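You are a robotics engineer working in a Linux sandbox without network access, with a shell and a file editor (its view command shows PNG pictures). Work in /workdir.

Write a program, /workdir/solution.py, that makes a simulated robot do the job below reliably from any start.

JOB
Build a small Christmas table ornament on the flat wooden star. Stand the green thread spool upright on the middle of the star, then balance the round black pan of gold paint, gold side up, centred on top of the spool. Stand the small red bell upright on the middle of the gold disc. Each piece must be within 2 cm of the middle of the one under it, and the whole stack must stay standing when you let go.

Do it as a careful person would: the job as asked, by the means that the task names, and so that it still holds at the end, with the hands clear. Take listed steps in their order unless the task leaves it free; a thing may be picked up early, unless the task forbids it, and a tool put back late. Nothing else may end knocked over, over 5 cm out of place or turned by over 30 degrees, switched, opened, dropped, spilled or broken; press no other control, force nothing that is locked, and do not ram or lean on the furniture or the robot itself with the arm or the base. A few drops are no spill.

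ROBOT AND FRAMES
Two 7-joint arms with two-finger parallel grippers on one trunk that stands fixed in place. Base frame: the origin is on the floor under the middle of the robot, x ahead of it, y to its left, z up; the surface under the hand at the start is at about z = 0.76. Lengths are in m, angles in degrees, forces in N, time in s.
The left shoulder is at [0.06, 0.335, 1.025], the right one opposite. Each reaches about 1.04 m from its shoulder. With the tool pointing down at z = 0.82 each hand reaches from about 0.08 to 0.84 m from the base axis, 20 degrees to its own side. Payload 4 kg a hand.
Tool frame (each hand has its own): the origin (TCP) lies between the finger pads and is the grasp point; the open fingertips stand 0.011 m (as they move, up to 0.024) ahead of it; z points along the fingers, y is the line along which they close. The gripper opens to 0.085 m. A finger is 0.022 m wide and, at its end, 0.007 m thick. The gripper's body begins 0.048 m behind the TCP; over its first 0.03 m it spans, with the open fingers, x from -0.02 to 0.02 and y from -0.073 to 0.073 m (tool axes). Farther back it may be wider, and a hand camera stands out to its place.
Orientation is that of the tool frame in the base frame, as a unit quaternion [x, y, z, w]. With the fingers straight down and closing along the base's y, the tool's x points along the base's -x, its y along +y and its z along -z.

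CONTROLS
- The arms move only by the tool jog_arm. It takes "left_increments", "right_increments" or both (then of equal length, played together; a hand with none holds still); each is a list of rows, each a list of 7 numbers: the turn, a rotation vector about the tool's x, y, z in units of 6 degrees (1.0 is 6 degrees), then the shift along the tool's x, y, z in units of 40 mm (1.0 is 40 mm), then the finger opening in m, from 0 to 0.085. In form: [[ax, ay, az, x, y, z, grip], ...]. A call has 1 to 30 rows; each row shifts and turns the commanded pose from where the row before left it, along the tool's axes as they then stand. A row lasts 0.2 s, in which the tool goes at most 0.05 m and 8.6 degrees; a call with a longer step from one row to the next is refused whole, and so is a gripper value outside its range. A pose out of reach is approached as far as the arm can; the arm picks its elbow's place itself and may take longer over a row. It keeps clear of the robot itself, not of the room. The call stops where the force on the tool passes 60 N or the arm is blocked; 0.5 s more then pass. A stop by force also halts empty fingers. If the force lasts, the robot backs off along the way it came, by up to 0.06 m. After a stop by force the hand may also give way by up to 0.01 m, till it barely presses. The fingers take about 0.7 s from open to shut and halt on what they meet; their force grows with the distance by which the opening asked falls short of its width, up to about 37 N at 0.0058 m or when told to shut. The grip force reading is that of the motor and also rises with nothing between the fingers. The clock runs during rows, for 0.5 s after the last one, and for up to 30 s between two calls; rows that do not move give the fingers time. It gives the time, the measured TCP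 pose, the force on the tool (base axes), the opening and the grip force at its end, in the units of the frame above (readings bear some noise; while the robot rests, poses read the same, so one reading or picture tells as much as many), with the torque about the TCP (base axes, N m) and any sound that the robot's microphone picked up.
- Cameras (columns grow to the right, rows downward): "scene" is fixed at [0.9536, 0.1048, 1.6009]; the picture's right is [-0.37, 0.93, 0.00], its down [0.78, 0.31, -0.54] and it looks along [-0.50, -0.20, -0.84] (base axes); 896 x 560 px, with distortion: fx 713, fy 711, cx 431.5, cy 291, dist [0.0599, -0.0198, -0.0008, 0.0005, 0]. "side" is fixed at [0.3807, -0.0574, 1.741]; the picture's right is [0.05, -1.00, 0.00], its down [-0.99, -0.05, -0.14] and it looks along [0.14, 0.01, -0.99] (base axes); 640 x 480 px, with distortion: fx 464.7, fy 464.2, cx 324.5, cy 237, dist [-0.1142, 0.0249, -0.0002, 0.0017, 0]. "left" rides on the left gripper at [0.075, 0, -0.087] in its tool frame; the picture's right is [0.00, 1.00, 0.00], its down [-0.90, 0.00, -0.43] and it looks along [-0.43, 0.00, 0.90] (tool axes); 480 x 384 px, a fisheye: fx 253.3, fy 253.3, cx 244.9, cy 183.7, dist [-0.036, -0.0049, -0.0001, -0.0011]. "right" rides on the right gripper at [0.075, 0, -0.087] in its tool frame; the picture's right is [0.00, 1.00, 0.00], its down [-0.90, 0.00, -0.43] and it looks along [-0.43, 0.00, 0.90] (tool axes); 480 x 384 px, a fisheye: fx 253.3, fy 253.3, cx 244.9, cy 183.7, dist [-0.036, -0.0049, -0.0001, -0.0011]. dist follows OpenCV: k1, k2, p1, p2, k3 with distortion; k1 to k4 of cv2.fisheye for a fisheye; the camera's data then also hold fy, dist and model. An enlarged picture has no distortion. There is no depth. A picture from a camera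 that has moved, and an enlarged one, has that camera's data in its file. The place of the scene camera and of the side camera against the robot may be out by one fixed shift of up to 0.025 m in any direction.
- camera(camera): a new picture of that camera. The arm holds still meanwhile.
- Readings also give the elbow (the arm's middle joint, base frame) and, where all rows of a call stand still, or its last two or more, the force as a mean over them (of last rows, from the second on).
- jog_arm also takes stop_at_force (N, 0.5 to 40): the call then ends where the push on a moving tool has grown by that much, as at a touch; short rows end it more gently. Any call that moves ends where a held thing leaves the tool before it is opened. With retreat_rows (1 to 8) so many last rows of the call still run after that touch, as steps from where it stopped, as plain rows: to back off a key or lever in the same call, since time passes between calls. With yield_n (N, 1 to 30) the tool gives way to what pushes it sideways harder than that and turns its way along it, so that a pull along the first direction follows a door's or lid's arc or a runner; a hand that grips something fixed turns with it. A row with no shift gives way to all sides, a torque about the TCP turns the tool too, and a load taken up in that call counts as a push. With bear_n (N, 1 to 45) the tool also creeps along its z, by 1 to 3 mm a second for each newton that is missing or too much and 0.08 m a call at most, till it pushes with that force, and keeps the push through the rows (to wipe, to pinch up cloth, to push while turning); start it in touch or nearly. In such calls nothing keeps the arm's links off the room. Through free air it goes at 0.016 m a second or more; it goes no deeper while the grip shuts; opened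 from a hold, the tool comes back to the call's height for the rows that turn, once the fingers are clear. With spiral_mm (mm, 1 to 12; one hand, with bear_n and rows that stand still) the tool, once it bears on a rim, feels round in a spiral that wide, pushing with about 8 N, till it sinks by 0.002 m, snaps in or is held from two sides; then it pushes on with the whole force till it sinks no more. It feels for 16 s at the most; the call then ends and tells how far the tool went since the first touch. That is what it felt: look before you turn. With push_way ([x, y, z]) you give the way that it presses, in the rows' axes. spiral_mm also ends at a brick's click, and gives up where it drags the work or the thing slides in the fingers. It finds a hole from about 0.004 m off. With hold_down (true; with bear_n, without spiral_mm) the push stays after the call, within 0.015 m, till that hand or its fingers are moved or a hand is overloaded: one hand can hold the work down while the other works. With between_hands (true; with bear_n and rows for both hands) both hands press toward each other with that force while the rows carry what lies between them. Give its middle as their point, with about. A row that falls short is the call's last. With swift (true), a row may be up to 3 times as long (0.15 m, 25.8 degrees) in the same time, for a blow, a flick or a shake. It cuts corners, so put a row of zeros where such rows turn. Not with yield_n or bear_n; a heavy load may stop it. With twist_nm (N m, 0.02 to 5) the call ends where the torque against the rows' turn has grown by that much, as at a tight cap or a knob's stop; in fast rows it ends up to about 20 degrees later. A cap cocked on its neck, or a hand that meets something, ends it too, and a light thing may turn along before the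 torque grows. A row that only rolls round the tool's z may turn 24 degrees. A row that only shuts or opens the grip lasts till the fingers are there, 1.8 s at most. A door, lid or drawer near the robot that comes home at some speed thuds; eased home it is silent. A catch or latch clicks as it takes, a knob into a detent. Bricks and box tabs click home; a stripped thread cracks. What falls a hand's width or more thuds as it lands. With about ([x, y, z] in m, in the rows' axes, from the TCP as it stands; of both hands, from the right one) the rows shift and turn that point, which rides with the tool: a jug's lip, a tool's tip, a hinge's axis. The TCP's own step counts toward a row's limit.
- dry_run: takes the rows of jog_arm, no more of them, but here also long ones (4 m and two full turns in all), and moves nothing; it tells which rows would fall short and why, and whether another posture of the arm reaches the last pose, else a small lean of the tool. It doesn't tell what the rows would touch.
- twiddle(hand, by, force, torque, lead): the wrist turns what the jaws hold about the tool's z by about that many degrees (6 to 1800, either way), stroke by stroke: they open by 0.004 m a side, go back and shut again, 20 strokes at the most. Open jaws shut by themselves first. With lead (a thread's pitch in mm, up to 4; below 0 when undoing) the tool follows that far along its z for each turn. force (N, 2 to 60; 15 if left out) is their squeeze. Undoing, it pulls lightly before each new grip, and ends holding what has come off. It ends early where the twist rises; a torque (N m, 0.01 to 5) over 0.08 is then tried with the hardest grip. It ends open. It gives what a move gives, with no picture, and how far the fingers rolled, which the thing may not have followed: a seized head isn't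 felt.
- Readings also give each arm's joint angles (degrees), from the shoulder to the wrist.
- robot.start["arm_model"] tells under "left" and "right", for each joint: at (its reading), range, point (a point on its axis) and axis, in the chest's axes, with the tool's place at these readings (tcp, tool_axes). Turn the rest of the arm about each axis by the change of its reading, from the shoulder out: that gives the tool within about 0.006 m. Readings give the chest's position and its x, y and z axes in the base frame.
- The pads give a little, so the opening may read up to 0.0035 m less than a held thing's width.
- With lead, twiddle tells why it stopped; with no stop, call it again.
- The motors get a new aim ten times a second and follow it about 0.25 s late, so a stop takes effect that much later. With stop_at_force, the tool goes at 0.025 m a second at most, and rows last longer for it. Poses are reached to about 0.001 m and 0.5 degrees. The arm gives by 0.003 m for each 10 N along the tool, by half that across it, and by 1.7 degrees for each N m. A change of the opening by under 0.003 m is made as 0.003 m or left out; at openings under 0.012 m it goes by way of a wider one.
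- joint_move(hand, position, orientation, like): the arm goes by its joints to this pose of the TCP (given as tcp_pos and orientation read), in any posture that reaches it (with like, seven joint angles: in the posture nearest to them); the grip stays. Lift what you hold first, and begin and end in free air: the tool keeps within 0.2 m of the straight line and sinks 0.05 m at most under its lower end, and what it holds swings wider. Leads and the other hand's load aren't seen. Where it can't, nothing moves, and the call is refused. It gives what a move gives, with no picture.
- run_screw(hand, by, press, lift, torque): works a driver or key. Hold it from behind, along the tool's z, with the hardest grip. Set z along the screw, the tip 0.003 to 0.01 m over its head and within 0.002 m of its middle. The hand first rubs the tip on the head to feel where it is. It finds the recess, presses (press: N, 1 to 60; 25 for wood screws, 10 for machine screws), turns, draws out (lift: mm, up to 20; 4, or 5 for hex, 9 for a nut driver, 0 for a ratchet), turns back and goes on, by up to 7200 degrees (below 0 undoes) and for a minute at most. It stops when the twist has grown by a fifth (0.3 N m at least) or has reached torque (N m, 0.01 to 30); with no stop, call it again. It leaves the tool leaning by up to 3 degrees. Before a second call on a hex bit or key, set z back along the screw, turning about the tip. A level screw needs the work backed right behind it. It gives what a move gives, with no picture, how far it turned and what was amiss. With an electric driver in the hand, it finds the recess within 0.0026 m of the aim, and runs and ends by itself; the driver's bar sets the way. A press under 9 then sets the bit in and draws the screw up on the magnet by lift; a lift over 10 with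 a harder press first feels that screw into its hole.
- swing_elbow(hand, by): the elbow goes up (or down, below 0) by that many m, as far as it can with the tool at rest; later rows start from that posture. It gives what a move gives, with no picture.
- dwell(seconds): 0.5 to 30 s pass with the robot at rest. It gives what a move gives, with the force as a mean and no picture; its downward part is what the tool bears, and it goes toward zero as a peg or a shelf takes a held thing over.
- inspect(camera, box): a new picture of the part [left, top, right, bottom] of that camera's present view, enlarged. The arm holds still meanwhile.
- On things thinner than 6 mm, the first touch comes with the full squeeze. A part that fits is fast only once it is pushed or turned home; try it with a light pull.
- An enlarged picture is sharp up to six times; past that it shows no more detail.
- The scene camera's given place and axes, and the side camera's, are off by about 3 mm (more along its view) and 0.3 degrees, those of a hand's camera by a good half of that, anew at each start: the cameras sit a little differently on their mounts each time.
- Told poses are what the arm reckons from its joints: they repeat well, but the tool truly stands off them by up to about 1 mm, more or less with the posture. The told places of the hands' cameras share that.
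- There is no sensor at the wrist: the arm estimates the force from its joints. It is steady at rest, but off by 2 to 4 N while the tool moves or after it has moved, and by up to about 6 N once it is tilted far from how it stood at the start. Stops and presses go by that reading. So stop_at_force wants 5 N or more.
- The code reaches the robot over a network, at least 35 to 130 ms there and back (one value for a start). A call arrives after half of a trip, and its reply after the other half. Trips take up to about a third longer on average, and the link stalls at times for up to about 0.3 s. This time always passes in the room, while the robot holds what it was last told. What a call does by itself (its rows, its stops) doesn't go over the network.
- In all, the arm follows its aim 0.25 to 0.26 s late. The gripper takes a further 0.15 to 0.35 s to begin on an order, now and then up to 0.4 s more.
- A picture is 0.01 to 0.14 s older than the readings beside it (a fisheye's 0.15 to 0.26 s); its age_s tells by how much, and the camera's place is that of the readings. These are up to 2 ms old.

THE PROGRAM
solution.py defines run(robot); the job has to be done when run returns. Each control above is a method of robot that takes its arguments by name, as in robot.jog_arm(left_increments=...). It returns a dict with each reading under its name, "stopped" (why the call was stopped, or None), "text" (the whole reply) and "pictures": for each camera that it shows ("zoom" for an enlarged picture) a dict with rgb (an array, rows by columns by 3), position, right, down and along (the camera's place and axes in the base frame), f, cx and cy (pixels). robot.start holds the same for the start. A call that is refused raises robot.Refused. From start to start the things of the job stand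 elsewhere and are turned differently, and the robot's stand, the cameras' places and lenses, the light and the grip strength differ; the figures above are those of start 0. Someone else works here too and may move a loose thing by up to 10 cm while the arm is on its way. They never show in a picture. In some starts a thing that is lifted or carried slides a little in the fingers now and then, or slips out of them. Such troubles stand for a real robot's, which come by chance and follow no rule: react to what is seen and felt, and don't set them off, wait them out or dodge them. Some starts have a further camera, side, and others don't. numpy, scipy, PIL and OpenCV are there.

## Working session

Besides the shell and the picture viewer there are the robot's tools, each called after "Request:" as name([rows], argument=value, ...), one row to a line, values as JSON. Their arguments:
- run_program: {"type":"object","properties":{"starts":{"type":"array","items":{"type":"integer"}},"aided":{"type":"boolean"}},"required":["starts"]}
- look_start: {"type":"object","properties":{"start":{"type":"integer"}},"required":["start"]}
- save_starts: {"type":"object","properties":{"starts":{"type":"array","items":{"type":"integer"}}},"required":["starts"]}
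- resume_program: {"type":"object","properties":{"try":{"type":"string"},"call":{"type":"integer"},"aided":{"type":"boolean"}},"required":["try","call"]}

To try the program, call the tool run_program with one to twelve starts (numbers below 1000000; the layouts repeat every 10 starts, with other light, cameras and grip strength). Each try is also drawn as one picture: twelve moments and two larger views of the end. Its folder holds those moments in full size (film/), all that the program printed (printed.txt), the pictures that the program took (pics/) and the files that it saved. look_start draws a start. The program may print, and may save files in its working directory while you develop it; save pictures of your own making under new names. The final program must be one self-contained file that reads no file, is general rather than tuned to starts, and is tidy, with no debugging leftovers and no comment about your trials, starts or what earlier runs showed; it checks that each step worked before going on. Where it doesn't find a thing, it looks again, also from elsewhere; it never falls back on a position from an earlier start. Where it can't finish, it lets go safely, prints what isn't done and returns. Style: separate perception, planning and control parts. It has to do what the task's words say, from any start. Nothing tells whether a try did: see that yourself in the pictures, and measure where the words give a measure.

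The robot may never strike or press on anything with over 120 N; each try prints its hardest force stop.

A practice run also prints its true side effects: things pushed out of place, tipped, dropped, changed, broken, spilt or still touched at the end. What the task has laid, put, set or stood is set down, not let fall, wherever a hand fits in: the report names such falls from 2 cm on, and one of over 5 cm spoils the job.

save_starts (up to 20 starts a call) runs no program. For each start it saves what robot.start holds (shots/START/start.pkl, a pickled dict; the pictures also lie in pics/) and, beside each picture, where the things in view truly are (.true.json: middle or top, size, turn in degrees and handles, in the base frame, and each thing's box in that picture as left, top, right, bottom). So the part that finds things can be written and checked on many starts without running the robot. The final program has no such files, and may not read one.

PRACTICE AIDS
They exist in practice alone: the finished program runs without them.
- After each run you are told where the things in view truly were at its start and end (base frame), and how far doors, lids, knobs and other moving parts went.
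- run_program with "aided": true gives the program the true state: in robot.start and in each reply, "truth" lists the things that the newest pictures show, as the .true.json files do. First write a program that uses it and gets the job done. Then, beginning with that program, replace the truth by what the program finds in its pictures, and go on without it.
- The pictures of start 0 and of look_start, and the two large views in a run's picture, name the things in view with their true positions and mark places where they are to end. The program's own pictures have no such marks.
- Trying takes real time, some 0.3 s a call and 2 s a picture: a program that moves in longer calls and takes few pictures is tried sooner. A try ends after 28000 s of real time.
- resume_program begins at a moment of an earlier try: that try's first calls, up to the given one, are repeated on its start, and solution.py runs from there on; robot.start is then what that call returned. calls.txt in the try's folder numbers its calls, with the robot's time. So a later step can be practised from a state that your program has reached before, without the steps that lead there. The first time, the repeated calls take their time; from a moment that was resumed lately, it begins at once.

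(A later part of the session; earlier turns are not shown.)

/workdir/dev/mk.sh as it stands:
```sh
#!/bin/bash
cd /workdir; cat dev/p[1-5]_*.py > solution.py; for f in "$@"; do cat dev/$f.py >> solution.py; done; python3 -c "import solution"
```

```bash
cd /workdir/dev; cat p1*.py p2*.py
```

```text
"""Stacks the spool on the wooden star, the paint pan on the spool and the bell on the pan.

Parts: models (shapes and frames), perception, planning, control and the job itself.
Lengths are in metres and angles in degrees, in the base frame unless said otherwise.
"""
from contextlib import contextmanager, suppress
from dataclasses import dataclass, replace
from functools import cached_property

import cv2
import numpy as np
from scipy.ndimage import maximum_filter, maximum_filter1d
from scipy.spatial.transform import Rotation

# =============================================================================
# Models
# =============================================================================

TABLE_Z = 0.76
UP = np.array([0.0, 0.0, 1.0])


def sin(degrees):
    return np.sin(np.radians(degrees))


def cos(degrees):
    return np.cos(np.radians(degrees))


def wrap(degrees):
    return (degrees + 180) % 360 - 180


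def length(vectors):
    return np.linalg.norm(vectors, axis=-1)


def unit(vectors):
    return vectors / (length(vectors)[..., None] + 1e-12)


def heading(vectors):
    return np.degrees(np.arctan2(vectors[..., 1], vectors[..., 0]))


def angle_between(a, b):
    return np.degrees(np.arccos(np.clip(np.sum(unit(a) * unit(b), axis=-1), -1, 1)))


def apart(a, b):
    """Level distance between points."""
    return length((a - b)[..., :2])


def count_near(places, point, within=0.04):
    return sum(apart(place, point) < within for place in places)


def at_height(point, z):
    return np.array([point[0], point[1], z])


def turned_part(*rings):
    """Corner points of a convex solid of revolution, given as (radius, height) rings."""
    angles = np.arange(0, 360, 10)
    return np.vstack([np.column_stack([r * cos(angles), r * sin(angles), np.full(angles.size, z)])
                      for r, z in rings])


def star_arms(outer, inner, thickness):
    """Corner points of the five convex arms of a flat star."""
    return [np.array([[r * cos(tip + off), r * sin(tip + off), z] for z in (0, thickness)
                      for r, off in ((inner, -36), (outer, 0), (inner, 36), (inner / 2, 180))])
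            for tip in range(0, 360, 72)]


@dataclass(frozen=True, eq=False)
class Piece:
    name: str
    radius: float
    height: float
    parts: list              # (colour, corners of a convex part), measured from the foot's middle
    rest_tilts: tuple        # tilts at which it can lie on the table
    tolerance: float = 0.0   # accepted offset from the middle of the piece under it
    rights_from: float = 0.0  # tilt from which it settles upright by itself
    grip_height: tuple = ()  # where the pads hold it above its foot: (standing, tipped)
    grip_width: tuple = ()   # its width there: (standing, tipped)
    grip_depth: tuple = ()   # how far the fingertips pass that place: (standing, tipped)
    squeeze: float = 0.004   # how much narrower than the piece the fingers are told to close

    @cached_property
    def centred_parts(self):
        return [(colour, corners - UP * self.height / 2) for colour, corners in self.parts]

    @property
    def extent(self):
        return np.hypot(self.radius, self.height / 2)


STAR = Piece("wooden star", 0.045, 0.005,
             [("wood", arm) for arm in star_arms(0.044, 0.023, 0.005)], (0,))
SPOOL = Piece("thread spool", 0.014, 0.043,
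              [("white", turned_part((0.0133, 0), (0.014, 0.001), (0.014, 0.005))),
               ("green", turned_part((0.012, 0.005), (0.012, 0.038))),
               ("white", turned_part((0.014, 0.038), (0.014, 0.042), (0.0133, 0.043)))],
              (0, 90, 180), tolerance=0.011, rights_from=12,
              grip_height=(0.0405, 0.0405), grip_width=(0.0276, 0.0276), grip_depth=(0.018, 0.011))
PAN = Piece("paint pan", 0.029, 0.011,
            [("black", turned_part((0.029, 0))),
             ("gloss", turned_part((0.029, 0), (0.029, 0.011))),
             ("black", turned_part((0.029, 0.011))),
             ("gold", turned_part((0.0263, 0.0105)))],
            (0, 90, 180), tolerance=0.007, rights_from=72,
            grip_height=(0.007, 0.004), grip_width=(0.0575, 0.0575), grip_depth=(0.006, 0.008))
BELL = Piece("bell", 0.011, 0.018,
             [("red", turned_part((0.0108, 0), (0.0078, 0.005))),
              ("red", turned_part((0.0078, 0.005), (0.0066, 0.0135), (0.0035, 0.018)))],
             (0, 107, 180), tolerance=0.014, rights_from=30,
             grip_height=(0.008, 0.002), grip_width=(0.0155, 0.019), grip_depth=(0.004, 0.006),
             squeeze=0.0035)
ORDER = (STAR, SPOOL, PAN, BELL)


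@dataclass(frozen=True, eq=False)
class Pose:
    """Where a piece is: its middle, its axes (z runs from foot to top) and how well it was seen."""
    piece: Piece
    centre: np.ndarray
    axes: np.ndarray
    quality: float = 0.0

    @staticmethod
    def resting(piece, place, tilt=0.0, towards=0.0, level=TABLE_Z):
        """The piece on a level surface, its top tilted towards the given heading."""
        axes = Rotation.from_euler("ZY", [towards, tilt], degrees=True).as_matrix()
        return Pose(piece, at_height(place, 0.0), axes).set_on(level)

    @property
    def axis(self):
        return self.axes[:, 2]

    @property
    def tilt(self):
        return angle_between(self.axis, UP)

    @cached_property
    def parts(self):
        return [(colour, self.centre + corners @ self.axes.T)
                for colour, corners in self.piece.centred_parts]

    @property
    def bottom(self):
        return min(corners[:, 2].min() for _, corners in self.parts)

    @property
    def top(self):
        return max(corners[:, 2].max() for _, corners in self.parts)

    def set_on(self, level):
        return replace(self, centre=self.centre + UP * (level - self.bottom))

    def levelled(self):
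        """The same pose, standing square if it nearly stands on one of its ends."""
        end = UP * np.sign(self.axis[2])
        if angle_between(self.axis, end) > 10:
            return self
        return replace(self, axes=Rotation.from_rotvec(np.cross(self.axis, end)).as_matrix() @ self.axes)

    def distance(self, points):
        """Signed distance of points from the cylinder that encloses the piece."""
        local = (points - self.centre) @ self.axes
        out = np.stack([length(local[..., :2]) - self.piece.radius,
                        np.abs(local[..., 2]) - self.piece.height / 2], axis=-1)
        return length(np.maximum(out, 0)) + np.minimum(out.max(axis=-1), 0)


SIDES = {"left": 1, "right": -1}
SHOULDERS = {side: np.array([0.06, 0.335 * sign, 1.025]) for side, sign in SIDES.items()}
UPPER_ARM, FOREARM, WRIST_TO_TCP = 0.421, 0.314, 0.310
FARTHEST = 1.0          # level reach from a shoulder
FINGER_HALF_WIDTH = 0.011
WIDE_OPEN = 0.085

# A stance is a tool pose with a level closing line: [x, y, z, yaw, lean]. The yaw is the heading
# of the camera's side of the hand; a positive lean tips the fingers from straight down that way.
PARKED = {side: np.array([0.33, 0.335 * sign, 1.0, 0.0, 0.0]) for side, sign in SIDES.items()}


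def tool_axes(yaw, lean):
    yaw, lean = np.broadcast_arrays(yaw, lean)
    x = np.stack([cos(yaw) * cos(lean), sin(yaw) * cos(lean), sin(lean)], axis=-1)
    z = np.stack([cos(yaw) * sin(lean), sin(yaw) * sin(lean), -cos(lean)], axis=-1)
    return np.stack([x, np.cross(z, x), z], axis=-1)


def stance_axes(stances):
    return tool_axes(stances[..., 3], stances[..., 4])


def stances_at(places, tool_point, yaw, lean):
    """Stances that bring a point of the tool frame to the given places."""
    tcp = places - tool_axes(yaw, lean) @ tool_point
    return np.stack(np.broadcast_arrays(*np.moveaxis(tcp, -1, 0), yaw, lean), axis=-1)


def raised(stances, by):
    return stances + np.multiply.outer(by, [0, 0, 1, 0, 0])


def from_tool(stances, points):
    """Points of the tool frame in the base frame, for each stance."""
    return stances[..., None, :3] + points @ np.swapaxes(stance_axes(stances), -1, -2)


def fingertip(opening):
    """How far the fingertips stand ahead of the TCP; they swing forward as they close."""
    return np.interp(opening, [0.0, 0.02, 0.04, 0.058, 0.07, 0.085],
                     [0.0243, 0.0241, 0.0223, 0.0193, 0.0161, 0.0108])


def finger_pads(position, axes, opening):
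    """The fingers' ends as a pose, so that a picture's model can show what they hide."""
    pads = [("black", np.array([[x, side * (opening / 2 + y), z] for x in (-FINGER_HALF_WIDTH, FINGER_HALF_WIDTH)
                                for y in (0.001, 0.008) for z in (0.0, 0.04)])) for side in (-1, 1)]
    return Pose(Piece("fingers", 0.0, 0.0, pads, ()), position + axes[:, 2] * (fingertip(opening) - 0.04), axes)


def hand_balls(opening):
    """Balls (x, y, z, radius) that cover the hand in the tool frame: the fingers' and the rest."""
    tip, half = fingertip(opening), opening / 2
    finger = [(x, half + 0.004, tip - 0.004, 0.004) for x in (-0.007, 0.0, 0.007)]
    finger += [(x, half + 0.007, tip - back, 0.007) for x in (-0.005, 0.005) for back in (0.014, 0.03)]
    body = [(0, half + 0.011, tip - 0.053, 0.013), (0, half + 0.026, tip - 0.056, 0.012),
            (0, 0.062, -0.072, 0.016), (0, 0.016, -0.068, 0.021), (0, 0, -0.135, 0.048),
            (-0.046, 0.008, -0.094, 0.013), (0.080, 0.003, -0.102, 0.019)]
    return [np.vstack([balls, np.multiply(balls, [1, -1, 1, 1])]) for balls in (finger, body)]


def hand_depths(opening, lean):
    """How far the fingers and how far the rest of the hand reach below the TCP."""
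    body = hand_balls(opening)[1]
    fingers = fingertip(opening) * cos(lean) + FINGER_HALF_WIDTH * np.abs(sin(lean))
    return fingers, np.max(body[:, 3] - tool_axes(0.0, lean)[..., 2, :] @ body[:, :3].T, axis=-1)


def load_depth(held, lean):
    """How far a held piece, given in the tool frame, reaches below the TCP."""
    corners = np.vstack([corners for _, corners in held.parts])
    return -np.min(tool_axes(0.0, lean)[..., 2, :] @ corners.T, axis=-1)


# =============================================================================
# Perception
# =============================================================================

TABLE_RGB = np.array([220.0, 145.0, 180.0])   # pictures are balanced so that the table reads this
CELL = 0.002                                  # the table is mapped on a grid of this pitch
GRID = np.stack(np.meshgrid(np.arange(0.2, 1.12, CELL), np.arange(-0.7, 0.8, CELL), [TABLE_Z],
                            indexing="ij"), axis=-1)[:, :, 0]
SURE, LIKELY = 0.74, 0.55                     # fit qualities


def ramp(values, zero, one):
    return np.clip((values - zero) / (one - zero), 0, 1)


def table_gain(rgb):
    """Channel gains that undo brightness and colour cast, or None if too little table shows."""
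    small = cv2.resize(rgb, None, fx=0.25, fy=0.25, interpolation=cv2.INTER_AREA).astype(float)
    r, g, b = small.transpose(2, 0, 1)
    table = (r > 90) & (g < 0.82 * r) & (g > 0.5 * r) & (b > 1.08 * g)
    return TABLE_RGB / np.median(small[table], axis=0) if table.mean() > 0.1 else None


def colour_maps(rgb):
    """How much each pixel of a balanced picture looks like each material, from 0 to 1."""
    r, g, b = rgb.transpose(2, 0, 1) + 4
    light = np.maximum(r, g)
    green = ramp(g / np.maximum(r, b), 1.0, 1.25) * ramp(g, 15, 30)
    red = ramp(g / r, 0.55, 0.25) * ramp(b / r, 0.64, 0.42) * ramp(r, 40, 70)
    dark = ramp(light, 125, 60) * (1 - np.maximum(green, red))
    grey = ramp(b / g, 0.75, 0.9) * ramp(g / r, 0.7, 0.78) * ramp(light, 205, 160) * (1 - green)
    return {
        "light": light,
        "table": (ramp(g / r, 0.46, 0.54) * ramp(g / r, 0.86, 0.78) * ramp(b / g, 1.06, 1.14)
                  * ramp(b / r, 1.02, 0.94) * ramp(r, 80, 110)),
        "green": green,
        "red": red,
        "black": np.maximum(dark, grey),
        "gloss": dark,
        "gold": (ramp(b / g, 1.12, 1.0) * ramp(g / r, 0.38, 0.5) * ramp(g / r, 1.15, 1.03)
                 * ramp(light, 50, 100) * (1 - grey)),
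        "white": (ramp(g / r, 0.72, 0.86) * ramp(b / g, 0.86, 0.95) * ramp(b / r, 1.14, 1.06)
                  * ramp(light, 95, 150)),
        "wood": (ramp(b / g, 0.98, 0.88) * ramp(b / g, 0.62, 0.78) * ramp(g / r, 0.68, 0.82)
                 * ramp(g / r, 1.08, 1.0) * ramp(light, 90, 140)),
    }


def lookup(image, pixels):
    """Bilinear values of an image at (column, row) positions; 0 outside of it."""
    flat = np.clip(pixels, -9, 9999).astype(np.float32).reshape(-1, 2)
    padded = np.pad(flat, ((0, 256 - len(flat) % 256), (0, 0))).reshape(-1, 256, 2)
    values = cv2.remap(image, padded, None, cv2.INTER_LINEAR)
    return values.ravel()[:len(flat)].reshape(pixels.shape[:-1])


def grid_lookup(table_map, points):
    return lookup(table_map, ((points - GRID[0, 0]) / CELL)[..., 1::-1])


def annulus(inner, outer):
    steps = np.arange(-int(outer / CELL), int(outer / CELL) + 1) * CELL
    radius = np.hypot(*np.meshgrid(steps, steps))
    return ((radius >= inner) & (radius <= outer)).astype(np.uint8)


def ring_mean(table_map, inner, outer):
    kernel = annulus(inner, outer).astype(np.float32)
    return cv2.filter2D(table_map, -1, kernel / kernel.sum())


def small_blobs(table_map, most_area):
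    """The map without those patches that are too large to be the piece sought."""
    _, patches, stats, _ = cv2.connectedComponentsWithStats((table_map > 0.3).astype(np.uint8))
    return table_map * (stats[patches, cv2.CC_STAT_AREA] * CELL ** 2 < most_area)


def depth_inside(mask):
    """Signed distance of each grid cell from the edge of a mask, positive inside."""
    inside, outside = (cv2.distanceTransform(m.astype(np.uint8), cv2.DIST_L2, 5) for m in (mask, ~mask))
    return np.clip((inside - outside) * CELL, -1, 1)


class Lens:
    """A camera's place and optics."""

    def __init__(self, picture):
        self.picture = picture
        self.position = np.array(picture["position"], float)
        self.axes = np.column_stack([picture["right"], picture["down"], picture["along"]])
        self.size = np.array(picture["rgb"].shape[1::-1])

    def project(self, points):
        picture = self.picture
        x, y, z = np.moveaxis((points - self.position) @ self.axes, -1, 0)
        k = picture.get("dist")
        if picture.get("model") == "fisheye":
            radius = np.hypot(x, y) + 1e-12
            angle = np.minimum(np.arctan2(radius, z), 1.6)
            scale = angle * np.polyval([*k[::-1], 1], angle ** 2) / radius
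            u, v = x * scale, y * scale
        else:
            depth = np.maximum(z, np.hypot(x, y) / 3 + 1e-9)
            u, v = x / depth, y / depth
            if k is not None:
                r2 = np.minimum(u * u + v * v, 1.5)
                scale = np.polyval([k[4], k[1], k[0], 1], r2)
                u, v = (u * scale + 2 * k[2] * u * v + k[3] * (r2 + 2 * u * u),
                        v * scale + 2 * k[3] * u * v + k[2] * (r2 + 2 * v * v))
        return np.stack([picture["cx"] + picture["f"] * u,
< truncated lines 363-447 >
...   black = small_blobs(black, 0.008)
    black_disc = 0.5 * ring_mean(black, 0, 0.024) + 0.3 * ring_mean(black, 0, 0.008)
    free_standing = ramp(ring_mean(np.maximum(table, ramp(light, 120, 170)), 0.042, 0.05), 0.5, 0.85)
    return [gold_disc * rim, black_disc * free_standing]


def bell_cues(view):
    red, = view.from_above(BELL.height / 2, "red")
    return [ring_mean(small_blobs(red, 0.0015), 0, 0.007) - 1.5 * ring_mean(red, 0.018, 0.026)]


CUES = {STAR: star_cues, SPOOL: spool_cues, PAN: pan_cues, BELL: bell_cues}


def candidates(piece, view, near=None, within=0.0):
    """The likeliest middles of a piece in a picture, as (score, point), best first."""
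    found = []
    for cue in CUES[piece](view):
        if near is not None:
            cue = cue * (apart(GRID, view.slide_to(near, TABLE_Z + piece.height / 2)) < within)
        peaks = (cue == maximum_filter(cue, 21)) & (cue > 0.25)
        found += zip(cue[peaks], GRID[peaks] + UP * piece.height / 2)
    distinct = []
    for score, point in sorted(found, key=lambda item: -item[0]):
        if all(apart(point, other) > 0.006 for _, other in distinct):
            distinct.append((score, point))
    return distinct[:4]


def outline(pose, view, others):
    """Draws the piece into a view.

    Gives the visible edges as (points, pixels, normals, inner colour, outer colour), the picture
    of part numbers and the colour of each number. What other pieces hide is left out.
    """
    from_below = (view.position - pose.centre) @ pose.axis < 0
    parts = pose.parts[::-1] if from_below else pose.parts
    on_edge = sin(pose.tilt) > 0.6       # a glossy side that faces upward mirrors no table
    colours = ["ground", *("black" if on_edge and colour == "gloss" else colour for colour, _ in parts), "hidden"]
    labels = np.zeros(view.size[::-1], np.uint8)

    def paint(corners, number):
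        pixels = view.project(corners)
        hull = cv2.convexHull(pixels.astype(np.float32), returnPoints=False)[:, 0]
        cv2.fillConvexPoly(labels, np.int32(pixels[hull] * 16), number, shift=4)
        hull = np.append(hull, hull[0])
        return corners[hull], pixels[hull]

    hulls = [paint(corners, number) for number, (_, corners) in enumerate(parts, 1)]
    for other in others:
        nearer = length(other.centre - view.position) < length(pose.centre - view.position)
        if other.piece is not STAR and (nearer or pose.piece is STAR):
            for _, corners in other.parts:
                paint(corners + 0.002 * unit(corners - other.centre), len(colours) - 1)

    def label_at(pixels):
        inside = ((pixels > 1) & (pixels < view.size - 2)).all(axis=1)
        column, row = np.clip(np.round(pixels), 0, view.size - 1).astype(int).T
        return np.where(inside, labels[row, column], len(colours) - 1)

    spacing = np.ptp(view.box(pose.centre, pose.piece.extent)[::2]) / 24
    edges = []
    for number, (corners, pixels) in enumerate(hulls, 1):
        sides = np.diff(pixels, axis=0)
        run = np.concatenate([[0], np.cumsum(length(sides) + 1e-9)])
        place = np.interp(np.arange(0, run[-1], spacing), run, np.arange(len(run)))
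        side, share = place.astype(int), place[:, None] % 1
        points = corners[side] * (1 - share) + corners[side + 1] * share
        spots = view.project(points)
        normals = unit(sides[side] @ np.array([[0, -1], [1, 0]]))
        inner, outer = label_at(spots - 1.5 * normals), label_at(spots + 2 * normals)
        for behind in range(number):
            keep = (inner == number) & (outer == behind)
            if keep.any() and colours[behind] != colours[number]:
                edges.append((points[keep], spots[keep], normals[keep], colours[number], colours[behind]))
    return edges, labels, colours


def match_edges(edges, view, reach):
    """Seeks each model edge in the picture, up to `reach` to either side.

    Gives the model's points, the ways across the edge in space, the offsets and the contrasts.
    """
    matches = []
    for points, spots, normals, inner, outer in edges:
        moved = view.project(points[:, None] + 1e-4 * np.eye(3)) - spots[:, None]
        gradient = np.einsum("nij,nj->ni", moved, normals) / 1e-4
        pixels_per_metre = length(gradient)
        pitch = np.maximum(reach / 10 * pixels_per_metre, 0.7)
        steps = np.arange(-12, 13)
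        line = spots[:, None] + (pitch[:, None] * steps)[..., None] * normals[:, None]
        profile = lookup(view.maps[inner], line)
        if outer not in ("ground", "gloss"):
            profile = (profile - lookup(view.maps[outer], line)) / 2
        drop = np.maximum(profile[:, :-4] + profile[:, 1:-3] - profile[:, 3:-1] - profile[:, 4:], 0) / 2
        steps = steps[2:-2]
        peak = np.argmax(drop * np.exp(-(steps / 12) ** 2), axis=1)
        weight = drop ** 2 * (np.abs(steps - steps[peak, None]) <= 2) + 1e-9
        offset = weight @ steps / weight.sum(axis=1) * pitch / pixels_per_metre
        matches.append((points, unit(gradient), offset, drop[np.arange(len(peak)), peak]))
    return [np.concatenate(column) for column in zip(*matches)]


def fit_quality(pose, view, others):
    """From 0 to 1: how much of the model's edges and of its faces the picture bears out.

    A glossy face is not judged, since it may look black or mirror the table.
    """
    edges, labels, colours = outline(pose, view, others)
    edges = [edge for edge in edges if "gloss" not in edge[3:]]
    if sum(len(edge[0]) for edge in edges) < 12:
        return 0.0
    _, _, offset, contrast = match_edges(edges, view, 0.003)
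    slack = 0.0005 + 0.02 * pose.piece.extent
    on_edge = np.mean(ramp(contrast, 0.08, 0.25) * np.exp(-(offset / slack) ** 2 / 2))
    faces = [(colour, view.maps[colour][labels == number]) for number, colour in enumerate(colours[1:-1], 1)]
    judged = np.concatenate([face for colour, face in faces if colour != "gloss"])
    share = len(judged) / sum(len(face) for _, face in faces)
    return float(on_edge ** 0.7 * judged.mean() * ramp(share, 0.3, 0.6))


def fit(start, views, others, freedom, reaches=(0.008, 0.006, 0.004, 0.003, 0.002, 0.002)):
    """Moves a pose until its edges lie on those of the pictures.

    `freedom` holds the expected errors of the start: three shifts and three turns.
    """
    stiffness = 1 / np.concatenate([freedom[:3], np.radians(freedom[3:])]) ** 2
    pose = start
    for reach in reaches:
        moved = np.concatenate([pose.centre - start.centre,
                                Rotation.from_matrix(pose.axes @ start.axes.T).as_rotvec()])
        normal, pull = np.diag(stiffness), -stiffness * moved
        for view in views:
            edges = outline(pose, view, others)[0]
            if edges:
                points, ways, offset, contrast = match_edges(edges, view, reach)
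                rows = np.hstack([ways, np.cross(points - pose.centre, ways)])
                weight = (ramp(contrast, 0.08, 0.4) / (1 + (offset / (0.4 * reach)) ** 2)
                          / (0.4 * reach) ** 2)
                normal += rows.T @ (rows * weight[:, None])
                pull += rows.T @ (weight * offset)
        step = np.linalg.solve(normal, pull)
        pose = Pose(pose.piece, pose.centre + step[:3],
                    Rotation.from_rotvec(step[3:]).as_matrix() @ pose.axes)
    if len(views) == 1:
        return replace(pose, quality=fit_quality(pose, views[0], others))
    qualities = [fit(pose, [view], others, CAMERA_PLAY, (0.002,)).quality for view in views]
    return replace(pose, quality=np.mean(qualities))


SLIDING = (0.02, 0.02, 0.004, 1.0, 1.0, 40.0)
TUMBLING = (0.02, 0.02, 0.010, 20.0, 20.0, 40.0)
RESTING = (0.01, 0.01, 0.0003, 0.3, 0.3, 20.0)
HELD = (0.003, 0.003, 0.003, 6.0, 6.0, 6.0)
CAMERA_PLAY = (0.0004, 0.0004, 0.0004, 0.2, 0.2, 0.2)


def identify(piece, point, level, views, others):
    """The pose that best explains a piece seen at `point` in the first view, however it lies."""
    def guess(tilt, towards=0.0):
        pose = Pose.resting(piece, point, tilt, towards, level)
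        return replace(pose, centre=views[0].slide_to(point, pose.centre[2]))

    def best_of(guesses, freedom):
        rough = [fit(pose, views, others, SLIDING, (0.012, 0.008, 0.004)) for pose in guesses]
        rough.sort(key=lambda pose: -pose.quality)
        return max((fit(pose, views, others, freedom) for pose in rough[:3]),
                   key=lambda pose: pose.quality)

    if piece is STAR:
        return best_of([guess(0, turn) for turn in range(0, 72, 18)], SLIDING)
    standing = best_of([guess(0), guess(180)] if piece is PAN else [guess(0)], SLIDING)
    if standing.quality > 0.9:
        return standing
    tilts = (25, 55, 90, 150) if piece is PAN else piece.rest_tilts[1:2]
    leaning = [guess(tilt, towards) for tilt in tilts for towards in range(0, 360, 45)]
    tipped = best_of([guess(0), guess(180)] + leaning, TUMBLING)
    return tipped if tipped.quality > standing.quality + 0.05 else standing


def end_on(pose, view):
    """How squarely a view faces one of a piece's ends: the cosine, positive for its top."""
    return unit(view.position - pose.centre) @ pose.axis


def orient_spool(pose, view):
    """Turns the spool's model end for end if need be: only its top shows a bore."""
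    side = np.sign(end_on(pose, view))
    end = pose.centre + side * pose.axis * SPOOL.height / 2
    bore, face = (view.sample("light", end + turned_part(*((r, 0) for r in radii)) @ pose.axes.T)
                  for radii in ((0.001, 0.002, 0.003, 0.004), (0.007, 0.009)))
    has_bore = np.percentile(bore, 10) < 0.82 * np.median(face)
    return pose if has_bore == (side > 0) else replace(pose, axes=pose.axes * [1, -1, -1])


class Eyes:
    """Takes the pictures and keeps what they showed: the pieces' poses and the free room."""

    def __init__(self, robot):
        self.robot = robot
        self.fixed = [name for name in robot.start["pictures"] if name not in SIDES]
        self.poses = {}
        self.measured = set()       # pieces whose pose comes from close by
        self.last_places = {}
        self.false_leads = {piece: [] for piece in ORDER}
        self.gains = {}
        self.hand_views = []
        self.bare_table = np.zeros(GRID.shape[:2], bool)
        for name, picture in robot.start["pictures"].items():
            self.take_in(name, picture)

    def take_in(self, camera, picture):
        gain = table_gain(picture["rgb"])
        self.gains[camera] = self.gains.get(camera, np.ones(3)) if gain is None else gain
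        view = View(picture, self.gains[camera])
        if camera in SIDES:
            self.hand_views = self.hand_views[-19:] + [view]
            self.bare_table |= view.bare_table
        return view

    def picture(self, camera):
        return self.take_in(camera, self.robot.camera(camera=camera)["pictures"][camera])

    def enlarge(self, camera, lens, centre, radius):
        """An enlarged view round a point, or None if the point is out of the picture."""
        if not lens.shows(centre, radius / 5):
            return None
        box = np.clip(lens.box(centre, radius), 0, np.tile(lens.size, 2))
        reply = self.robot.inspect(camera=camera, box=[int(round(edge)) for edge in box])
        picture = reply["pictures"]["zoom"]
        gain = table_gain(picture["rgb"])
        return View(picture, self.gains[camera] if gain is None else gain)

    def others(self, piece):
        return [pose for other, pose in self.poses.items() if other is not piece]

    def recognise(self, piece, views, near, level=TABLE_Z):
        """The best pose for a piece about a place in enlarged views."""
        others = self.others(piece)
        best = identify(piece, near, level, views, others)
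        if best.quality < SURE:
            stacked = TABLE_Z + sum(under.height for under in ORDER[:ORDER.index(piece)])
            levels = [TABLE_Z] + [stacked] * (piece in (PAN, BELL))
            for _, point in candidates(piece, views[0], near, 0.05)[:2]:
                for level in levels:
                    if best.quality < SURE:
                        best = max(best, identify(piece, point, level, views, others),
                                   key=lambda pose: pose.quality)
        return best

    def sight(self, piece, wide_views, near=None):
        """Seeks a piece in current wide pictures and checks the likely places in enlarged ones."""
        leads = [(score, camera, point) for camera, view in wide_views.items()
                 for score, point in candidates(piece, view, near, 0.16) + [(0.0, near)] * (near is not None)
                 if min(apart(point, SHOULDERS[side]) for side in SIDES) < FARTHEST]
        leads.sort(key=lambda lead: ramp(lead[2][0], 0.8, 1.0) - lead[0])
        best, best_score, tried = None, LIKELY, []
        for _, camera, point in leads[:8]:
            if best_score > SURE or count_near(tried, point) > 1:
                continue
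            tried.append(point)
            view = self.enlarge(camera, wide_views[camera], point, piece.extent + 0.03)
            if view:
                pose = self.recognise(piece, [view], point)
                score = pose.quality - 0.07 * count_near(self.false_leads[piece], pose.centre)
                if score > best_score:
                    best, best_score = pose, score
        return best

    def keep(self, pose, measured=False):
        if pose:
            self.poses[pose.piece], self.last_places[pose.piece] = pose, pose.centre
            self.measured = self.measured | {pose.piece} if measured else self.measured - {pose.piece}

    def lose(self, piece):
        self.poses.pop(piece, None)

    def note(self, pose):
        """Keeps a measured pose, set onto what it rests on; a poor one is forgotten instead."""
        if pose.quality < LIKELY:
            if pose.piece in self.poses:
                self.false_leads[pose.piece].append(self.poses.pop(pose.piece).centre)
            return
        pose = pose.levelled()
        level = max([TABLE_Z] + [under.top for under in self.others(pose.piece)
                                 if apart(under.centre, pose.centre) < min(under.piece.radius, 0.03)
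                                 and under.top < pose.bottom + 0.008 and pose.piece is not STAR])
        self.keep(pose.set_on(level) if pose.bottom < level + 0.007 else pose, measured=True)

    def clearance(self, points, newest=20):
        """The free room around points that any of the newest hand pictures vouches for."""
        return np.max([view.clearance(points) for view in self.hand_views[-newest:]], axis=0)

    def forget_room(self):
        self.hand_views = []

    def bare_depth(self):
        """How far each cell of the grid lies inside what has been seen as bare table."""
        return depth_inside(cv2.medianBlur(self.bare_table.astype(np.uint8), 5) > 0)

    def near_edge(self):
        return GRID[np.argmax(self.bare_table.sum(axis=1) > 100), 0, 0]
```

```bash
cd /workdir/dev; cat p3*.py; cat mess.sh; cat debug.py
```

```text
# =============================================================================
# Planning
# =============================================================================

SAFE_Z = TABLE_Z + 0.11          # above everything that stands in the work area
LEANS = np.arange(-55.0, 70.0, 5.0)
WORST_OFFSET = 0.016             # what the job allows between middles, less the measuring error
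DETOUR = 40.0                    # cost of having to pick a piece up once more


def built_pieces(poses):
    """The pieces that stand as the job asks, from the star upward.

    The top one, which is still easy to set right, has to keep its own finer tolerance.
    """
    built = [STAR]
    for piece in ORDER[1:]:
        pose, under = poses.get(piece), poses.get(built[-1])
        if not (pose and under and pose.tilt < 12 and abs(pose.bottom - under.top) < 0.008
                and apart(pose.centre, under.centre) < WORST_OFFSET):
            break
        built.append(piece)
    if len(built) > 1 and apart(poses[built[-1]].centre, poses[built[-2]].centre) > built[-1].tolerance:
        built.pop()
    return built


def piece_in_the_way(poses, piece):
    """A later piece that lies on this one or where the stack is to grow, if there is one."""
    later = [poses[other] for other in ORDER[ORDER.index(piece) + 1:] if other in poses]
    for pose in sorted(later, key=lambda pose: -pose.top):
        on_it = (pose.bottom > poses[piece].centre[2]
                 and apart(pose.centre, poses[piece].centre) < pose.piece.radius + piece.radius)
        if on_it or apart(pose.centre, poses[STAR].centre) < pose.piece.radius + PAN.radius + 0.012:
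            return pose.piece
    return None


def closest_neighbour(poses, piece):
    """The highest movable piece close enough to hinder a grasp of this one, if there is one."""
    near = [pose for other, pose in poses.items()
            if other not in (piece, STAR) and apart(pose.centre, poses[piece].centre) < 0.09]
    return max(near, key=lambda pose: pose.top).piece if near else None


def bearing(side, points):
    return heading(points[..., :2] - SHOULDERS[side][:2])


def safe_height(lean):
    return SAFE_Z + np.maximum(*hand_depths(0.0, lean))


def overhead(stances):
    """The same stances, raised until the whole hand is above the things on the table."""
    return raised(stances, np.maximum(safe_height(stances[..., 4]) - stances[..., 2], 0))


def reach_cost(side, stances):
    """How awkward stances are for an arm with its elbow up; infinite where they won't do."""
    pointing = stance_axes(stances)[..., 2]
    wrist = stances[..., :3] - WRIST_TO_TCP * pointing
    arm = wrist - SHOULDERS[side]
    span, swing = length(arm), heading(arm)
    at_wrist = np.arccos(np.clip((span ** 2 + FOREARM ** 2 - UPPER_ARM ** 2) / (2 * span * FOREARM), -1, 1))
    slope = np.degrees(np.arctan2(arm[..., 2], length(arm[..., :2])) - at_wrist)
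    twist = wrap(stances[..., 3] - swing)
    outward, sideways = sin(stances[..., 4]) * cos(twist), np.abs(sin(stances[..., 4]) * sin(twist))
    along = outward * cos(slope) + pointing[..., 2] * sin(slope)
    bend = outward * sin(slope) - pointing[..., 2] * cos(slope)
    other_hand = PARKED[side][:3] * [1, -1, 1]
    usable = ((span > 0.28) & (span < 0.722) & (arm[..., 0] > 0.17) & (np.abs(twist) < 125)
              & (along > cos(110)) & (sideways < 0.06 + 2.2 * np.maximum(bend - 0.1, 0))
              & (np.abs(wrist[..., 1]) < np.maximum(0.40, np.abs(stances[..., 1]) + 0.01))
              & (apart(wrist, other_hand) > 0.22) & (apart(stances[..., :3], other_hand) > 0.22))
    cost = ramp(span, 0.69, 0.722) ** 2 + ramp(span, 0.34, 0.28) + (twist / 75) ** 2 + 2 * sideways
    return np.where(usable, cost, np.inf)


def lean_cost(piece, lean):
    return (lean / (30.0 if piece is SPOOL else 20.0)) ** 2 * np.where(lean < 0, 3, 1)


def travel_cost(start, stances):
    return (length(stances[..., :3] - start[:3]) / 0.4 + np.abs(wrap(stances[..., 3] - start[3])) / 150
            + np.abs(stances[..., 4] - start[4]) / 100)


def sight_cost(stances, lens, balls, target, radius):
    """How far off the middle of the hand's picture a target lies; infinite if the hand hides it.

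    The hand also may not go farther to the side than the shoulders or the target.
    """
    local = np.einsum("...i,...ij->...j", target - stances[..., :3], stance_axes(stances))
    to_target, to_balls = local - lens.position, balls[:, :3] - lens.position
    size = np.degrees(radius / length(to_target))
    beside = angle_between(to_target[..., None, :], to_balls) - np.degrees(balls[:, 3] / length(to_balls))
    off_axis = angle_between(to_target, lens.axes[:, 2])
    usable = ((beside.min(axis=-1) > size) & (off_axis + size < 46)
              & (np.abs(stances[..., 1]) < max(0.34, abs(target[1]))))
    return np.where(usable, (off_axis / 35) ** 2, np.inf)


def screening_cost(target, ways, poses):
    """The cost of looking at a target from ways along which a piece beside it may hide it."""
    lines = target + ways[:, None] * np.arange(0.02, 0.11, 0.01)[:, None]
    return sum(12 * ramp(pose.distance(lines).min(axis=1), 0.025, -0.01) ** 2 for pose in poses
               if pose.top > target[2] + 0.01 and apart(pose.centre, target) > WORST_OFFSET)


def approach_opening(piece):
    return 2 * piece.radius + 0.018


def held_tilt(held, lean):
    """The tilt of a held piece about the closing line at a lean of the tool."""
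    axis = tool_axes(0.0, lean) @ held.axis
    return np.degrees(np.arctan2(-axis[..., 0], axis[..., 2]))


def in_tool_frame(pose, position, axes):
    """A pose in the frame of a tool whose fingers have centred the piece between them."""
    return Pose(pose.piece, (pose.centre - position) @ axes * [1, 0, 1], axes.T @ pose.axes)


def loaded_hand_balls(held):
    """Balls that cover the hand and the piece that it holds, in the tool frame."""
    piece = held.piece
    size = min(piece.radius, piece.height / 2)
    rings = [(piece.radius - size, z) for z in (size - piece.height / 2, piece.height / 2 - size)]
    points = held.centre + turned_part(*rings)[::3] @ held.axes.T
    return np.vstack([*hand_balls(2 * piece.radius), np.column_stack([points, np.full(len(points), size)])])


def grasp_stances(pose, side, lean):
    """The stances at one lean whose pads meet a piece across its diameter, clear of the ground."""
    piece, tipped = pose.piece, int(pose.tilt > 45)
    upper_end = -1 if piece is SPOOL and pose.tilt > 135 else 1
    contact = pose.centre + upper_end * pose.axis * (piece.grip_height[tipped] - piece.height / 2)
    room = contact[2] - pose.bottom - 0.0015
    toward_corner = 0.008 * sin(lean) * ramp(room, 0.016, 0.008)
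    corner_drop = (FINGER_HALF_WIDTH - abs(toward_corner)) * abs(sin(lean))
    depth = min(piece.grip_depth[tipped], (room - corner_drop) / cos(lean))
    pad = np.array([-toward_corner, 0, fingertip(piece.grip_width[tipped]) - depth])
    if sin(pose.tilt) < 0.1:
        yaws = bearing(side, contact) + np.arange(-90.0, 91.0, 7.5)
    else:
        yaws = heading(pose.axis) + np.array([0.0, 180.0])
    stances = stances_at(contact, pad, yaws, lean)
    body = hand_depths(approach_opening(piece), lean)[1]
    return stances if depth > 0.001 and stances[0, 2] - body > TABLE_Z + 0.008 else stances[:0]


def sweep(side, start, end):
    """Stances from one to the next along an arc about the shoulder, which keeps the wrist plain."""
    def polar(stance):
        swing = bearing(side, stance)
        return np.array([swing, apart(stance[:3], SHOULDERS[side]), stance[2], wrap(stance[3] - swing),
                         stance[4]])

    first, last = polar(start), polar(end)
    count = int(max(length(end[:3] - start[:3]) / 0.015, np.abs(last - first)[3:].max() / 4)) + 2
    swing, out, z, twist, lean = np.linspace(first, last, count).T
    return np.column_stack([SHOULDERS[side][0] + out * cos(swing), SHOULDERS[side][1] + out * sin(swing),
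                            z, swing + twist, lean])


def plan_route(side, start, end):
    """A way between two stances; where the direct one fails, the hand straightens on the way."""
    def eased(stance):
        untwisted, upright = stance.copy(), stance.copy()
        untwisted[3], upright[4] = bearing(side, stance), 0.0
        return [[], [untwisted], [upright, untwisted * [1, 1, 1, 1, 0]]]

    routes = []
    for leaving in eased(start):
        for arriving in eased(end):
            stops = [start, *leaving, *arriving[::-1], end]
            routes.append(np.vstack([sweep(side, a, b) for a, b in zip(stops, stops[1:])]))
    return min(routes, key=lambda route: 20 * np.isinf(reach_cost(side, route[2:])).sum() + len(route))


@dataclass(frozen=True)
class Choice:
    """A planned stance of one hand; it has none if nothing would do."""
    cost: float = np.inf
    side: str = None
    stance: np.ndarray = None

    def __bool__(self):
        return bool(np.isfinite(self.cost))

    @staticmethod
    def cheapest(side, stances, costs):
        if not np.isfinite(costs).any():
            return Choice()
        best = np.unravel_index(np.argmin(costs), costs.shape)
        return Choice(costs[best], side, stances[best])


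class Planner:
    """Chooses stances and routes from what the eyes have seen."""

    def __init__(self, eyes):
        self.eyes = eyes
        self.failures = []      # choices that came to nothing; their like is shunned

    def reach_cost(self, side, stances):
        cost = reach_cost(side, stances)
        for failure in self.failures:
            if failure.side == side:
                cost = cost + 12 * ramp(travel_cost(failure.stance, stances), 0.25, 0.05)
        return cost

    def visit_cost(self, side, stances):
        """The cost of coming down to stances from above."""
        return (self.reach_cost(side, stances) + reach_cost(side, overhead(stances))) / 2

    def radial_cost(self, side, places, leans):
        """The cost of reaching straight out to each place at each lean."""
        return self.visit_cost(side, stances_at(places[:, None] + UP * 0.01, np.array([0, 0, 0.02]),
                                                bearing(side, places)[:, None], leans))

    def crowding(self, stances, balls, pieces, newest=8):
        """How close the hand comes to other things on its way down; infinite if it meets a piece."""
        points, radii = from_tool(stances, balls[:, :3]), balls[:, 3]
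        low = points[..., 2] - radii < SAFE_Z - 0.015
        cost = 0.8 * np.sum(low * ramp(self.eyes.clearance(points, newest) - radii, 0.006, -0.006), axis=-1)
        for pose in pieces:
            gap = np.min([pose.distance(points + UP * rise) - radii for rise in np.arange(0, 0.08, 0.008)],
                         axis=(0, -1))
            cost = cost + np.where(gap < 0.001, np.inf, 4 * ramp(gap, 0.015, 0.0))
        return cost

    def look(self, side, start, lens, target, radius, wish):
        """A stance from which the empty hand's camera sees a target.

        `wish` gives a cost for the way from the target to the camera.
        """
        around, distance, twist, lean = (grid.ravel() for grid in np.meshgrid(
            np.arange(0, 360, 15), np.arange(0.02, 0.4, 0.04), (-50, -25, 0, 25, 50), np.arange(0.0, 56.0, 9.0)))
        places = target + distance[:, None] * np.column_stack([cos(around), sin(around), 0 * around])
        stances = np.column_stack([places[:, :2], safe_height(lean), bearing(side, places) + twist, lean])
        return Choice.cheapest(side, stances, (
            self.reach_cost(side, stances) + travel_cost(start, stances)
            + sight_cost(stances, lens, np.vstack(hand_balls(WIDE_OPEN)), target, radius)
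            + wish(unit(from_tool(stances, lens.position[None])[:, 0] - target))))

    def last_look(self, release, start, lens, held, under):
        """A stance beside the stack from which the camera sees its top past the held piece."""
        side = release.side
        around, distance, rise, easing = (grid.ravel() for grid in np.meshgrid(
            np.arange(0, 360, 15), np.arange(0.0, 0.17, 0.015), (0.02, 0.035, 0.06, 0.09),
            -np.sign(release.stance[4]) * np.arange(0.0, abs(release.stance[4]) + 1, 20.0)))
        stances = release.stance + np.column_stack([distance * cos(around), distance * sin(around), rise,
                                                    0 * rise, easing])
        stances[:, 3] += bearing(side, stances) - bearing(side, release.stance)
        balls = loaded_hand_balls(held)
        costs = (self.reach_cost(side, stances) + travel_cost(start, stances)
                 + 10 * distance + 30 * rise + np.abs(easing) / 20
                 + sight_cost(stances, lens, balls, at_height(under.centre, under.top), under.piece.radius + 0.004)
                 + 4 * ramp(stances[:, 0] - self.eyes.near_edge(), 0.07, 0.0))
        best = np.argsort(costs)[:60]
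        stances = stances[best]
        lift = np.maximum(self.carrying_height(stances, held) - stances[:, 2], 0)
        return (Choice.cheapest(side, raised(stances, lift), costs[best] + 60 * lift)
                or replace(release, stance=overhead(release.stance)))

    def carrying_height(self, stances, held):
        """The least tool height at each stance that keeps hand and load clear of what lies beneath."""
        balls = loaded_hand_balls(held)
        points, radii = from_tool(stances, balls[:, :3]), balls[:, 3]
        ground = np.full(points.shape[:-1], SAFE_Z)
        for level in TABLE_Z + np.arange(0.09, 0.01, -0.015):
            ground[self.eyes.clearance(points * [1, 1, 0] + UP * level) > radii + 0.002] = level + 0.015
        for pose in self.eyes.others(held.piece):
            doubt = 0.008 if pose.piece in self.eyes.measured else 0.04
            over = apart(points, pose.centre) < pose.piece.extent + radii + doubt
            ground[over] = np.maximum(ground[over], pose.top + 0.015)
        return stances[..., 2] + np.max(ground + radii - points[..., 2], axis=-1)

    def carry(self, side, start, end, held):
        """A route for a held piece: first straight up, then no higher than it has to be."""
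        route = plan_route(side, start, end)
        needed = maximum_filter1d(self.carrying_height(route, held), 3)
        needed[[0, -1]] = np.maximum(needed[[0, -1]], [start[2], end[2]])
        steps = np.arange(len(route))
        route[:, 2] = np.max(needed - 0.01 * np.abs(steps[:, None] - steps), axis=1)
        return np.vstack([route, end])

    def stacking(self, side, held, under, keep_yaw=None):
        """The best stance that stands a held piece upright on the middle of another."""
        piece = held.piece
        upright = wrap(-held_tilt(held, 0.0))
        leans = upright + np.array([0.0, -4.0, 4.0, -8.0, 8.0])
        fingers, body = hand_depths(2 * piece.radius, leans)
        height = under.top + load_depth(held, leans)
        fits = ((height - fingers > under.top - (0.02 if piece is PAN else 0.003))
                & (height - body > TABLE_Z + 0.01))
        if not fits.any():
            return Choice()
        yaws = bearing(side, under.centre) + np.arange(-90.0, 91.0, 10.0)[:, None]
        stances = stances_at(under.centre, held.centre, yaws, leans[fits])
        stances[..., 2] = height[fits]
        beside = [pose for pose in self.eyes.others(piece) if ORDER.index(pose.piece) > ORDER.index(piece)]
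        costs = (self.visit_cost(side, stances) + np.abs(leans[fits] - upright)
                 + self.crowding(stances, hand_balls(approach_opening(piece))[1], beside))
        if keep_yaw is not None:
            costs = costs + np.abs(wrap(yaws - keep_yaw)) / 20
        return Choice.cheapest(side, stances, np.where(costs < DETOUR, costs, np.inf))

    def spare_places(self, piece, start):
        """Places on bare table, away from its edge and the other pieces.

        Each comes with a cost for putting the piece there and one for stacking it from there.
        """
        places, room = GRID[::15, ::15].reshape(-1, 3), self.eyes.bare_depth()[::15, ::15].ravel()
        for pose in self.eyes.others(piece):
            room = np.minimum(room, apart(places, pose.centre) - 0.07)
        keep = (room > 0.045) & (np.abs(places[:, 1]) < 0.36) & (places[:, 0] < 0.8)
        places, star = places[keep], self.eyes.last_places[STAR]
        costs = (4 * ramp(room[keep], 0.09, 0.045) + 6 * ramp(self.eyes.clearance(places, 3), 0.04, 0.0)
                 + 10 * apart(places, start) + 3 * apart(places, star))
        leans = LEANS[(LEANS >= 0) & (LEANS <= 45)]
        onward = np.min([self.radial_cost(side, places, leans) + self.radial_cost(side, star[None], leans)
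                         + lean_cost(piece, leans) for side in SIDES], axis=(0, 2))
        return places, costs, onward

    def parking(self, side, held, spare_places):
        """Where and how to put a held piece on the table so that the next grasp is a better one."""
        places, place_costs, onward = spare_places
        piece, tilts = held.piece, held_tilt(held, LEANS)
        fingers, body = hand_depths(2 * piece.radius, LEANS)
        load = load_depth(held, LEANS)
        height = np.max([load, fingers + 0.001, body + 0.01], axis=0)
        upright = np.abs(tilts) <= piece.rights_from
        lying = (np.abs(np.abs(tilts) - piece.rest_tilts[1]) < 10) & (piece is not PAN)
        usable = (upright | lying) & (height - load < 0.014)
        stances = stances_at(places[:, None], held.centre, bearing(side, places)[:, None], LEANS[usable])
        stances[..., 2] = TABLE_Z + height[usable]
        tilts = tilts[usable]
        settling = onward[:, None] + 8 * (tilts / piece.rights_from) ** 2
        righting = (DETOUR + np.abs(np.abs(tilts) - piece.rest_tilts[1])
                    + self.radial_cost(side, places, np.where(tilts > 0, 55.0, -45.0)))
        return Choice.cheapest(side, stances, (
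            DETOUR + place_costs[:, None] + self.visit_cost(side, stances) + 300 * (height - load)[usable]
            + np.where(upright[usable], settling, righting) + (LEANS[usable] / 40) ** 2))

    def grasp(self, pose, under, favoured):
        """The hand and grasp that take a piece onto `under` best, or else to a better place for that.

        With no `under`, the piece is only to be put out of the way.
        """
        piece, pose = pose.piece, pose.levelled()
        spare_places = self.spare_places(piece, pose.centre)
        balls = np.vstack(hand_balls(approach_opening(piece)))
        neighbours = [other for other in self.eyes.others(piece)
                      if other.piece is not STAR and other.top > pose.bottom + 0.003]
        best = Choice()
        for side in SIDES:
            for lean in sorted(LEANS, key=abs):
                stances = grasp_stances(pose, side, lean)
                costs = (self.visit_cost(side, stances) + self.crowding(stances, balls, neighbours, newest=3)
                         + lean_cost(piece, lean) * (1 if pose.tilt < 45 else 0.2) + 0.7 * (side != favoured))
                for index in np.argsort(costs)[:2 if len(costs) == 2 else 1]:
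                    if costs[index] >= best.cost:
                        break
                    stance = stances[index]
                    held = in_tool_frame(pose, stance[:3], stance_axes(stance))
                    onward = (under and self.stacking(side, held, under)) or self.parking(side, held, spare_places)
                    if costs[index] + onward.cost < best.cost:
                        best = Choice(costs[index] + onward.cost, side, stance)
        return best


#!/bin/bash
# mess.sh "spool kinds" "pan kinds" "bell kinds" seed
cd /workdir; python3 - "$@" <<'P'
import sys
a=sys.argv[1:]
open('dev/_mess.py','w').write(open('dev/mess.py').read()%dict(spool=a[0].split(),pan=a[1].split(),bell=a[2].split(),seed=a[3]))
P
dev/mk.sh debug _mess $5


# ---- development logging ----
import time as _time, pickle as _pickle
_N={'thread spool':'spool','wooden star':'star','gold paint pan':'pan','bell ornament':'bell'}
_S={'n':0,'truth':{}, 'clock':0}
np.set_printoptions(precision=4,suppress=True,linewidth=200)
def LOG(*a):
    with open('log.txt','a') as f: print(f"[{_S['n']:3d} {_S['clock']:5.0f}]",*a,file=f)
def _p(p):
    return 'None' if p is None else f"{p.piece.name.split()[-1]} c={p.centre.round(4)} tilt={p.tilt:.0f} hd={heading(p.axis):.0f} bot={p.bottom:.4f} q={p.quality:.2f}"
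def _err(p):
    t=_S['truth'].get(p.piece.name.split()[-1]) if p is not None else None
    if not t: return ''
    c=np.array(t['centre'])
    if p.piece is STAR: c=c-0.0043*np.array([cos(t['yaw']+90),sin(t['yaw']+90),0])
    return f" err={((p.centre-c)*1000).round(1)} ttilt={t['tilt']}"
class _Spy:
    def __init__(s,r): s._r=r; s.start=r.start; s.Refused=r.Refused; s._t(r.start)
    def _t(s,rep):
        for t in rep.get('truth') or []:
            if t['name'] in _N:
                k=_N[t['name']];o=_S['truth'].get(k);_S['truth'][k]=t
                if o is None or length(np.array(o['centre'])-t['centre'])>.0015 or abs(o['tilt']-t['tilt'])>2: LOG('      truth',k,t['centre'],t['tilt'])
    def __getattr__(s,name):
        def f(**kw):
            rep=getattr(s._r,name)(**kw);_S['n']+=1;_S['clock']=rep.get('clock',_S['clock'])
            if name in('jog_arm','swing_elbow','joint_move'):
                h=kw.get('hand') or ('left' if 'left_increments' in kw else 'right')
                LOG('   ',name[:5],h[0],len(kw.get(h+'_increments',[])),rep[h+'_tcp_pos'],'w',rep[h+'_grip_width'],rep[h+'_finger_force'],'Fz',rep[h+'_force'][2],'q',[int(x) for x in rep[h+'_joint angles']],'ey',rep[h+'_elbow'][1],(rep['stopped'] or '')[:75].replace('the force on the tool changed by as much as','TOUCH'), 'SHORT' if 'out of reach' in rep['text'] else '')
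            else: LOG('   ',name,kw.get('camera',''),kw.get('box',''))
            s._t(rep);return rep
        return f
def _wrap(owner,name,show):
    g=owner[name] if isinstance(owner,dict) else getattr(owner,name)
    def f(*a,**k):
        t=_time.process_time();r=g(*a,**k);LOG(name,show(a,r),f'({_time.process_time()-t:.1f}s)');return r
    if isinstance(owner,dict): owner[name]=f
    else: setattr(owner,name,f)
_wrap(Eyes,'recognise',lambda a,r:f'{len(a[2])}v '+_p(r)+_err(r))
_wrap(Job,'recheck',lambda a,r:_p(r)+_err(r)+f' moved={((r.centre-a[1].centre)*1000).round(1)}')
_wrap(Job,'check_spool_ends',lambda a,r:_p(r))
_wrap(Job,'stack',lambda a,r:r)
_wrap(Job,'put_aside',lambda a,r:r)
_wrap(Job,'set_down',lambda a,r:f'{a[1]} sunk={a[2]:.4f} touched={r} dz={a[0].arm.position[2]-a[1][2]:.4f}')
_wrap(Planner,'grasp',lambda a,r:f'{a[1].piece.name} cost={r.cost:.1f} {r.side} {r.stance}')
_wrap(Planner,'carry',lambda a,r:f'n={len(r)} from {r[0,:2]} to {r[-1]} clear={np.round(1000*(r[:,2]-TABLE_Z-load_depth(a[4],r[:,4]))).astype(int)[::2]}')
_run=run
def run(robot):
    import builtins
    op=builtins.print
    def pr(*a,**k):
        if 'file' not in k: LOG('PRINT',*a)
        op(*a,**k)
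    globals()['print']=pr
    _run(_Spy(robot))
```

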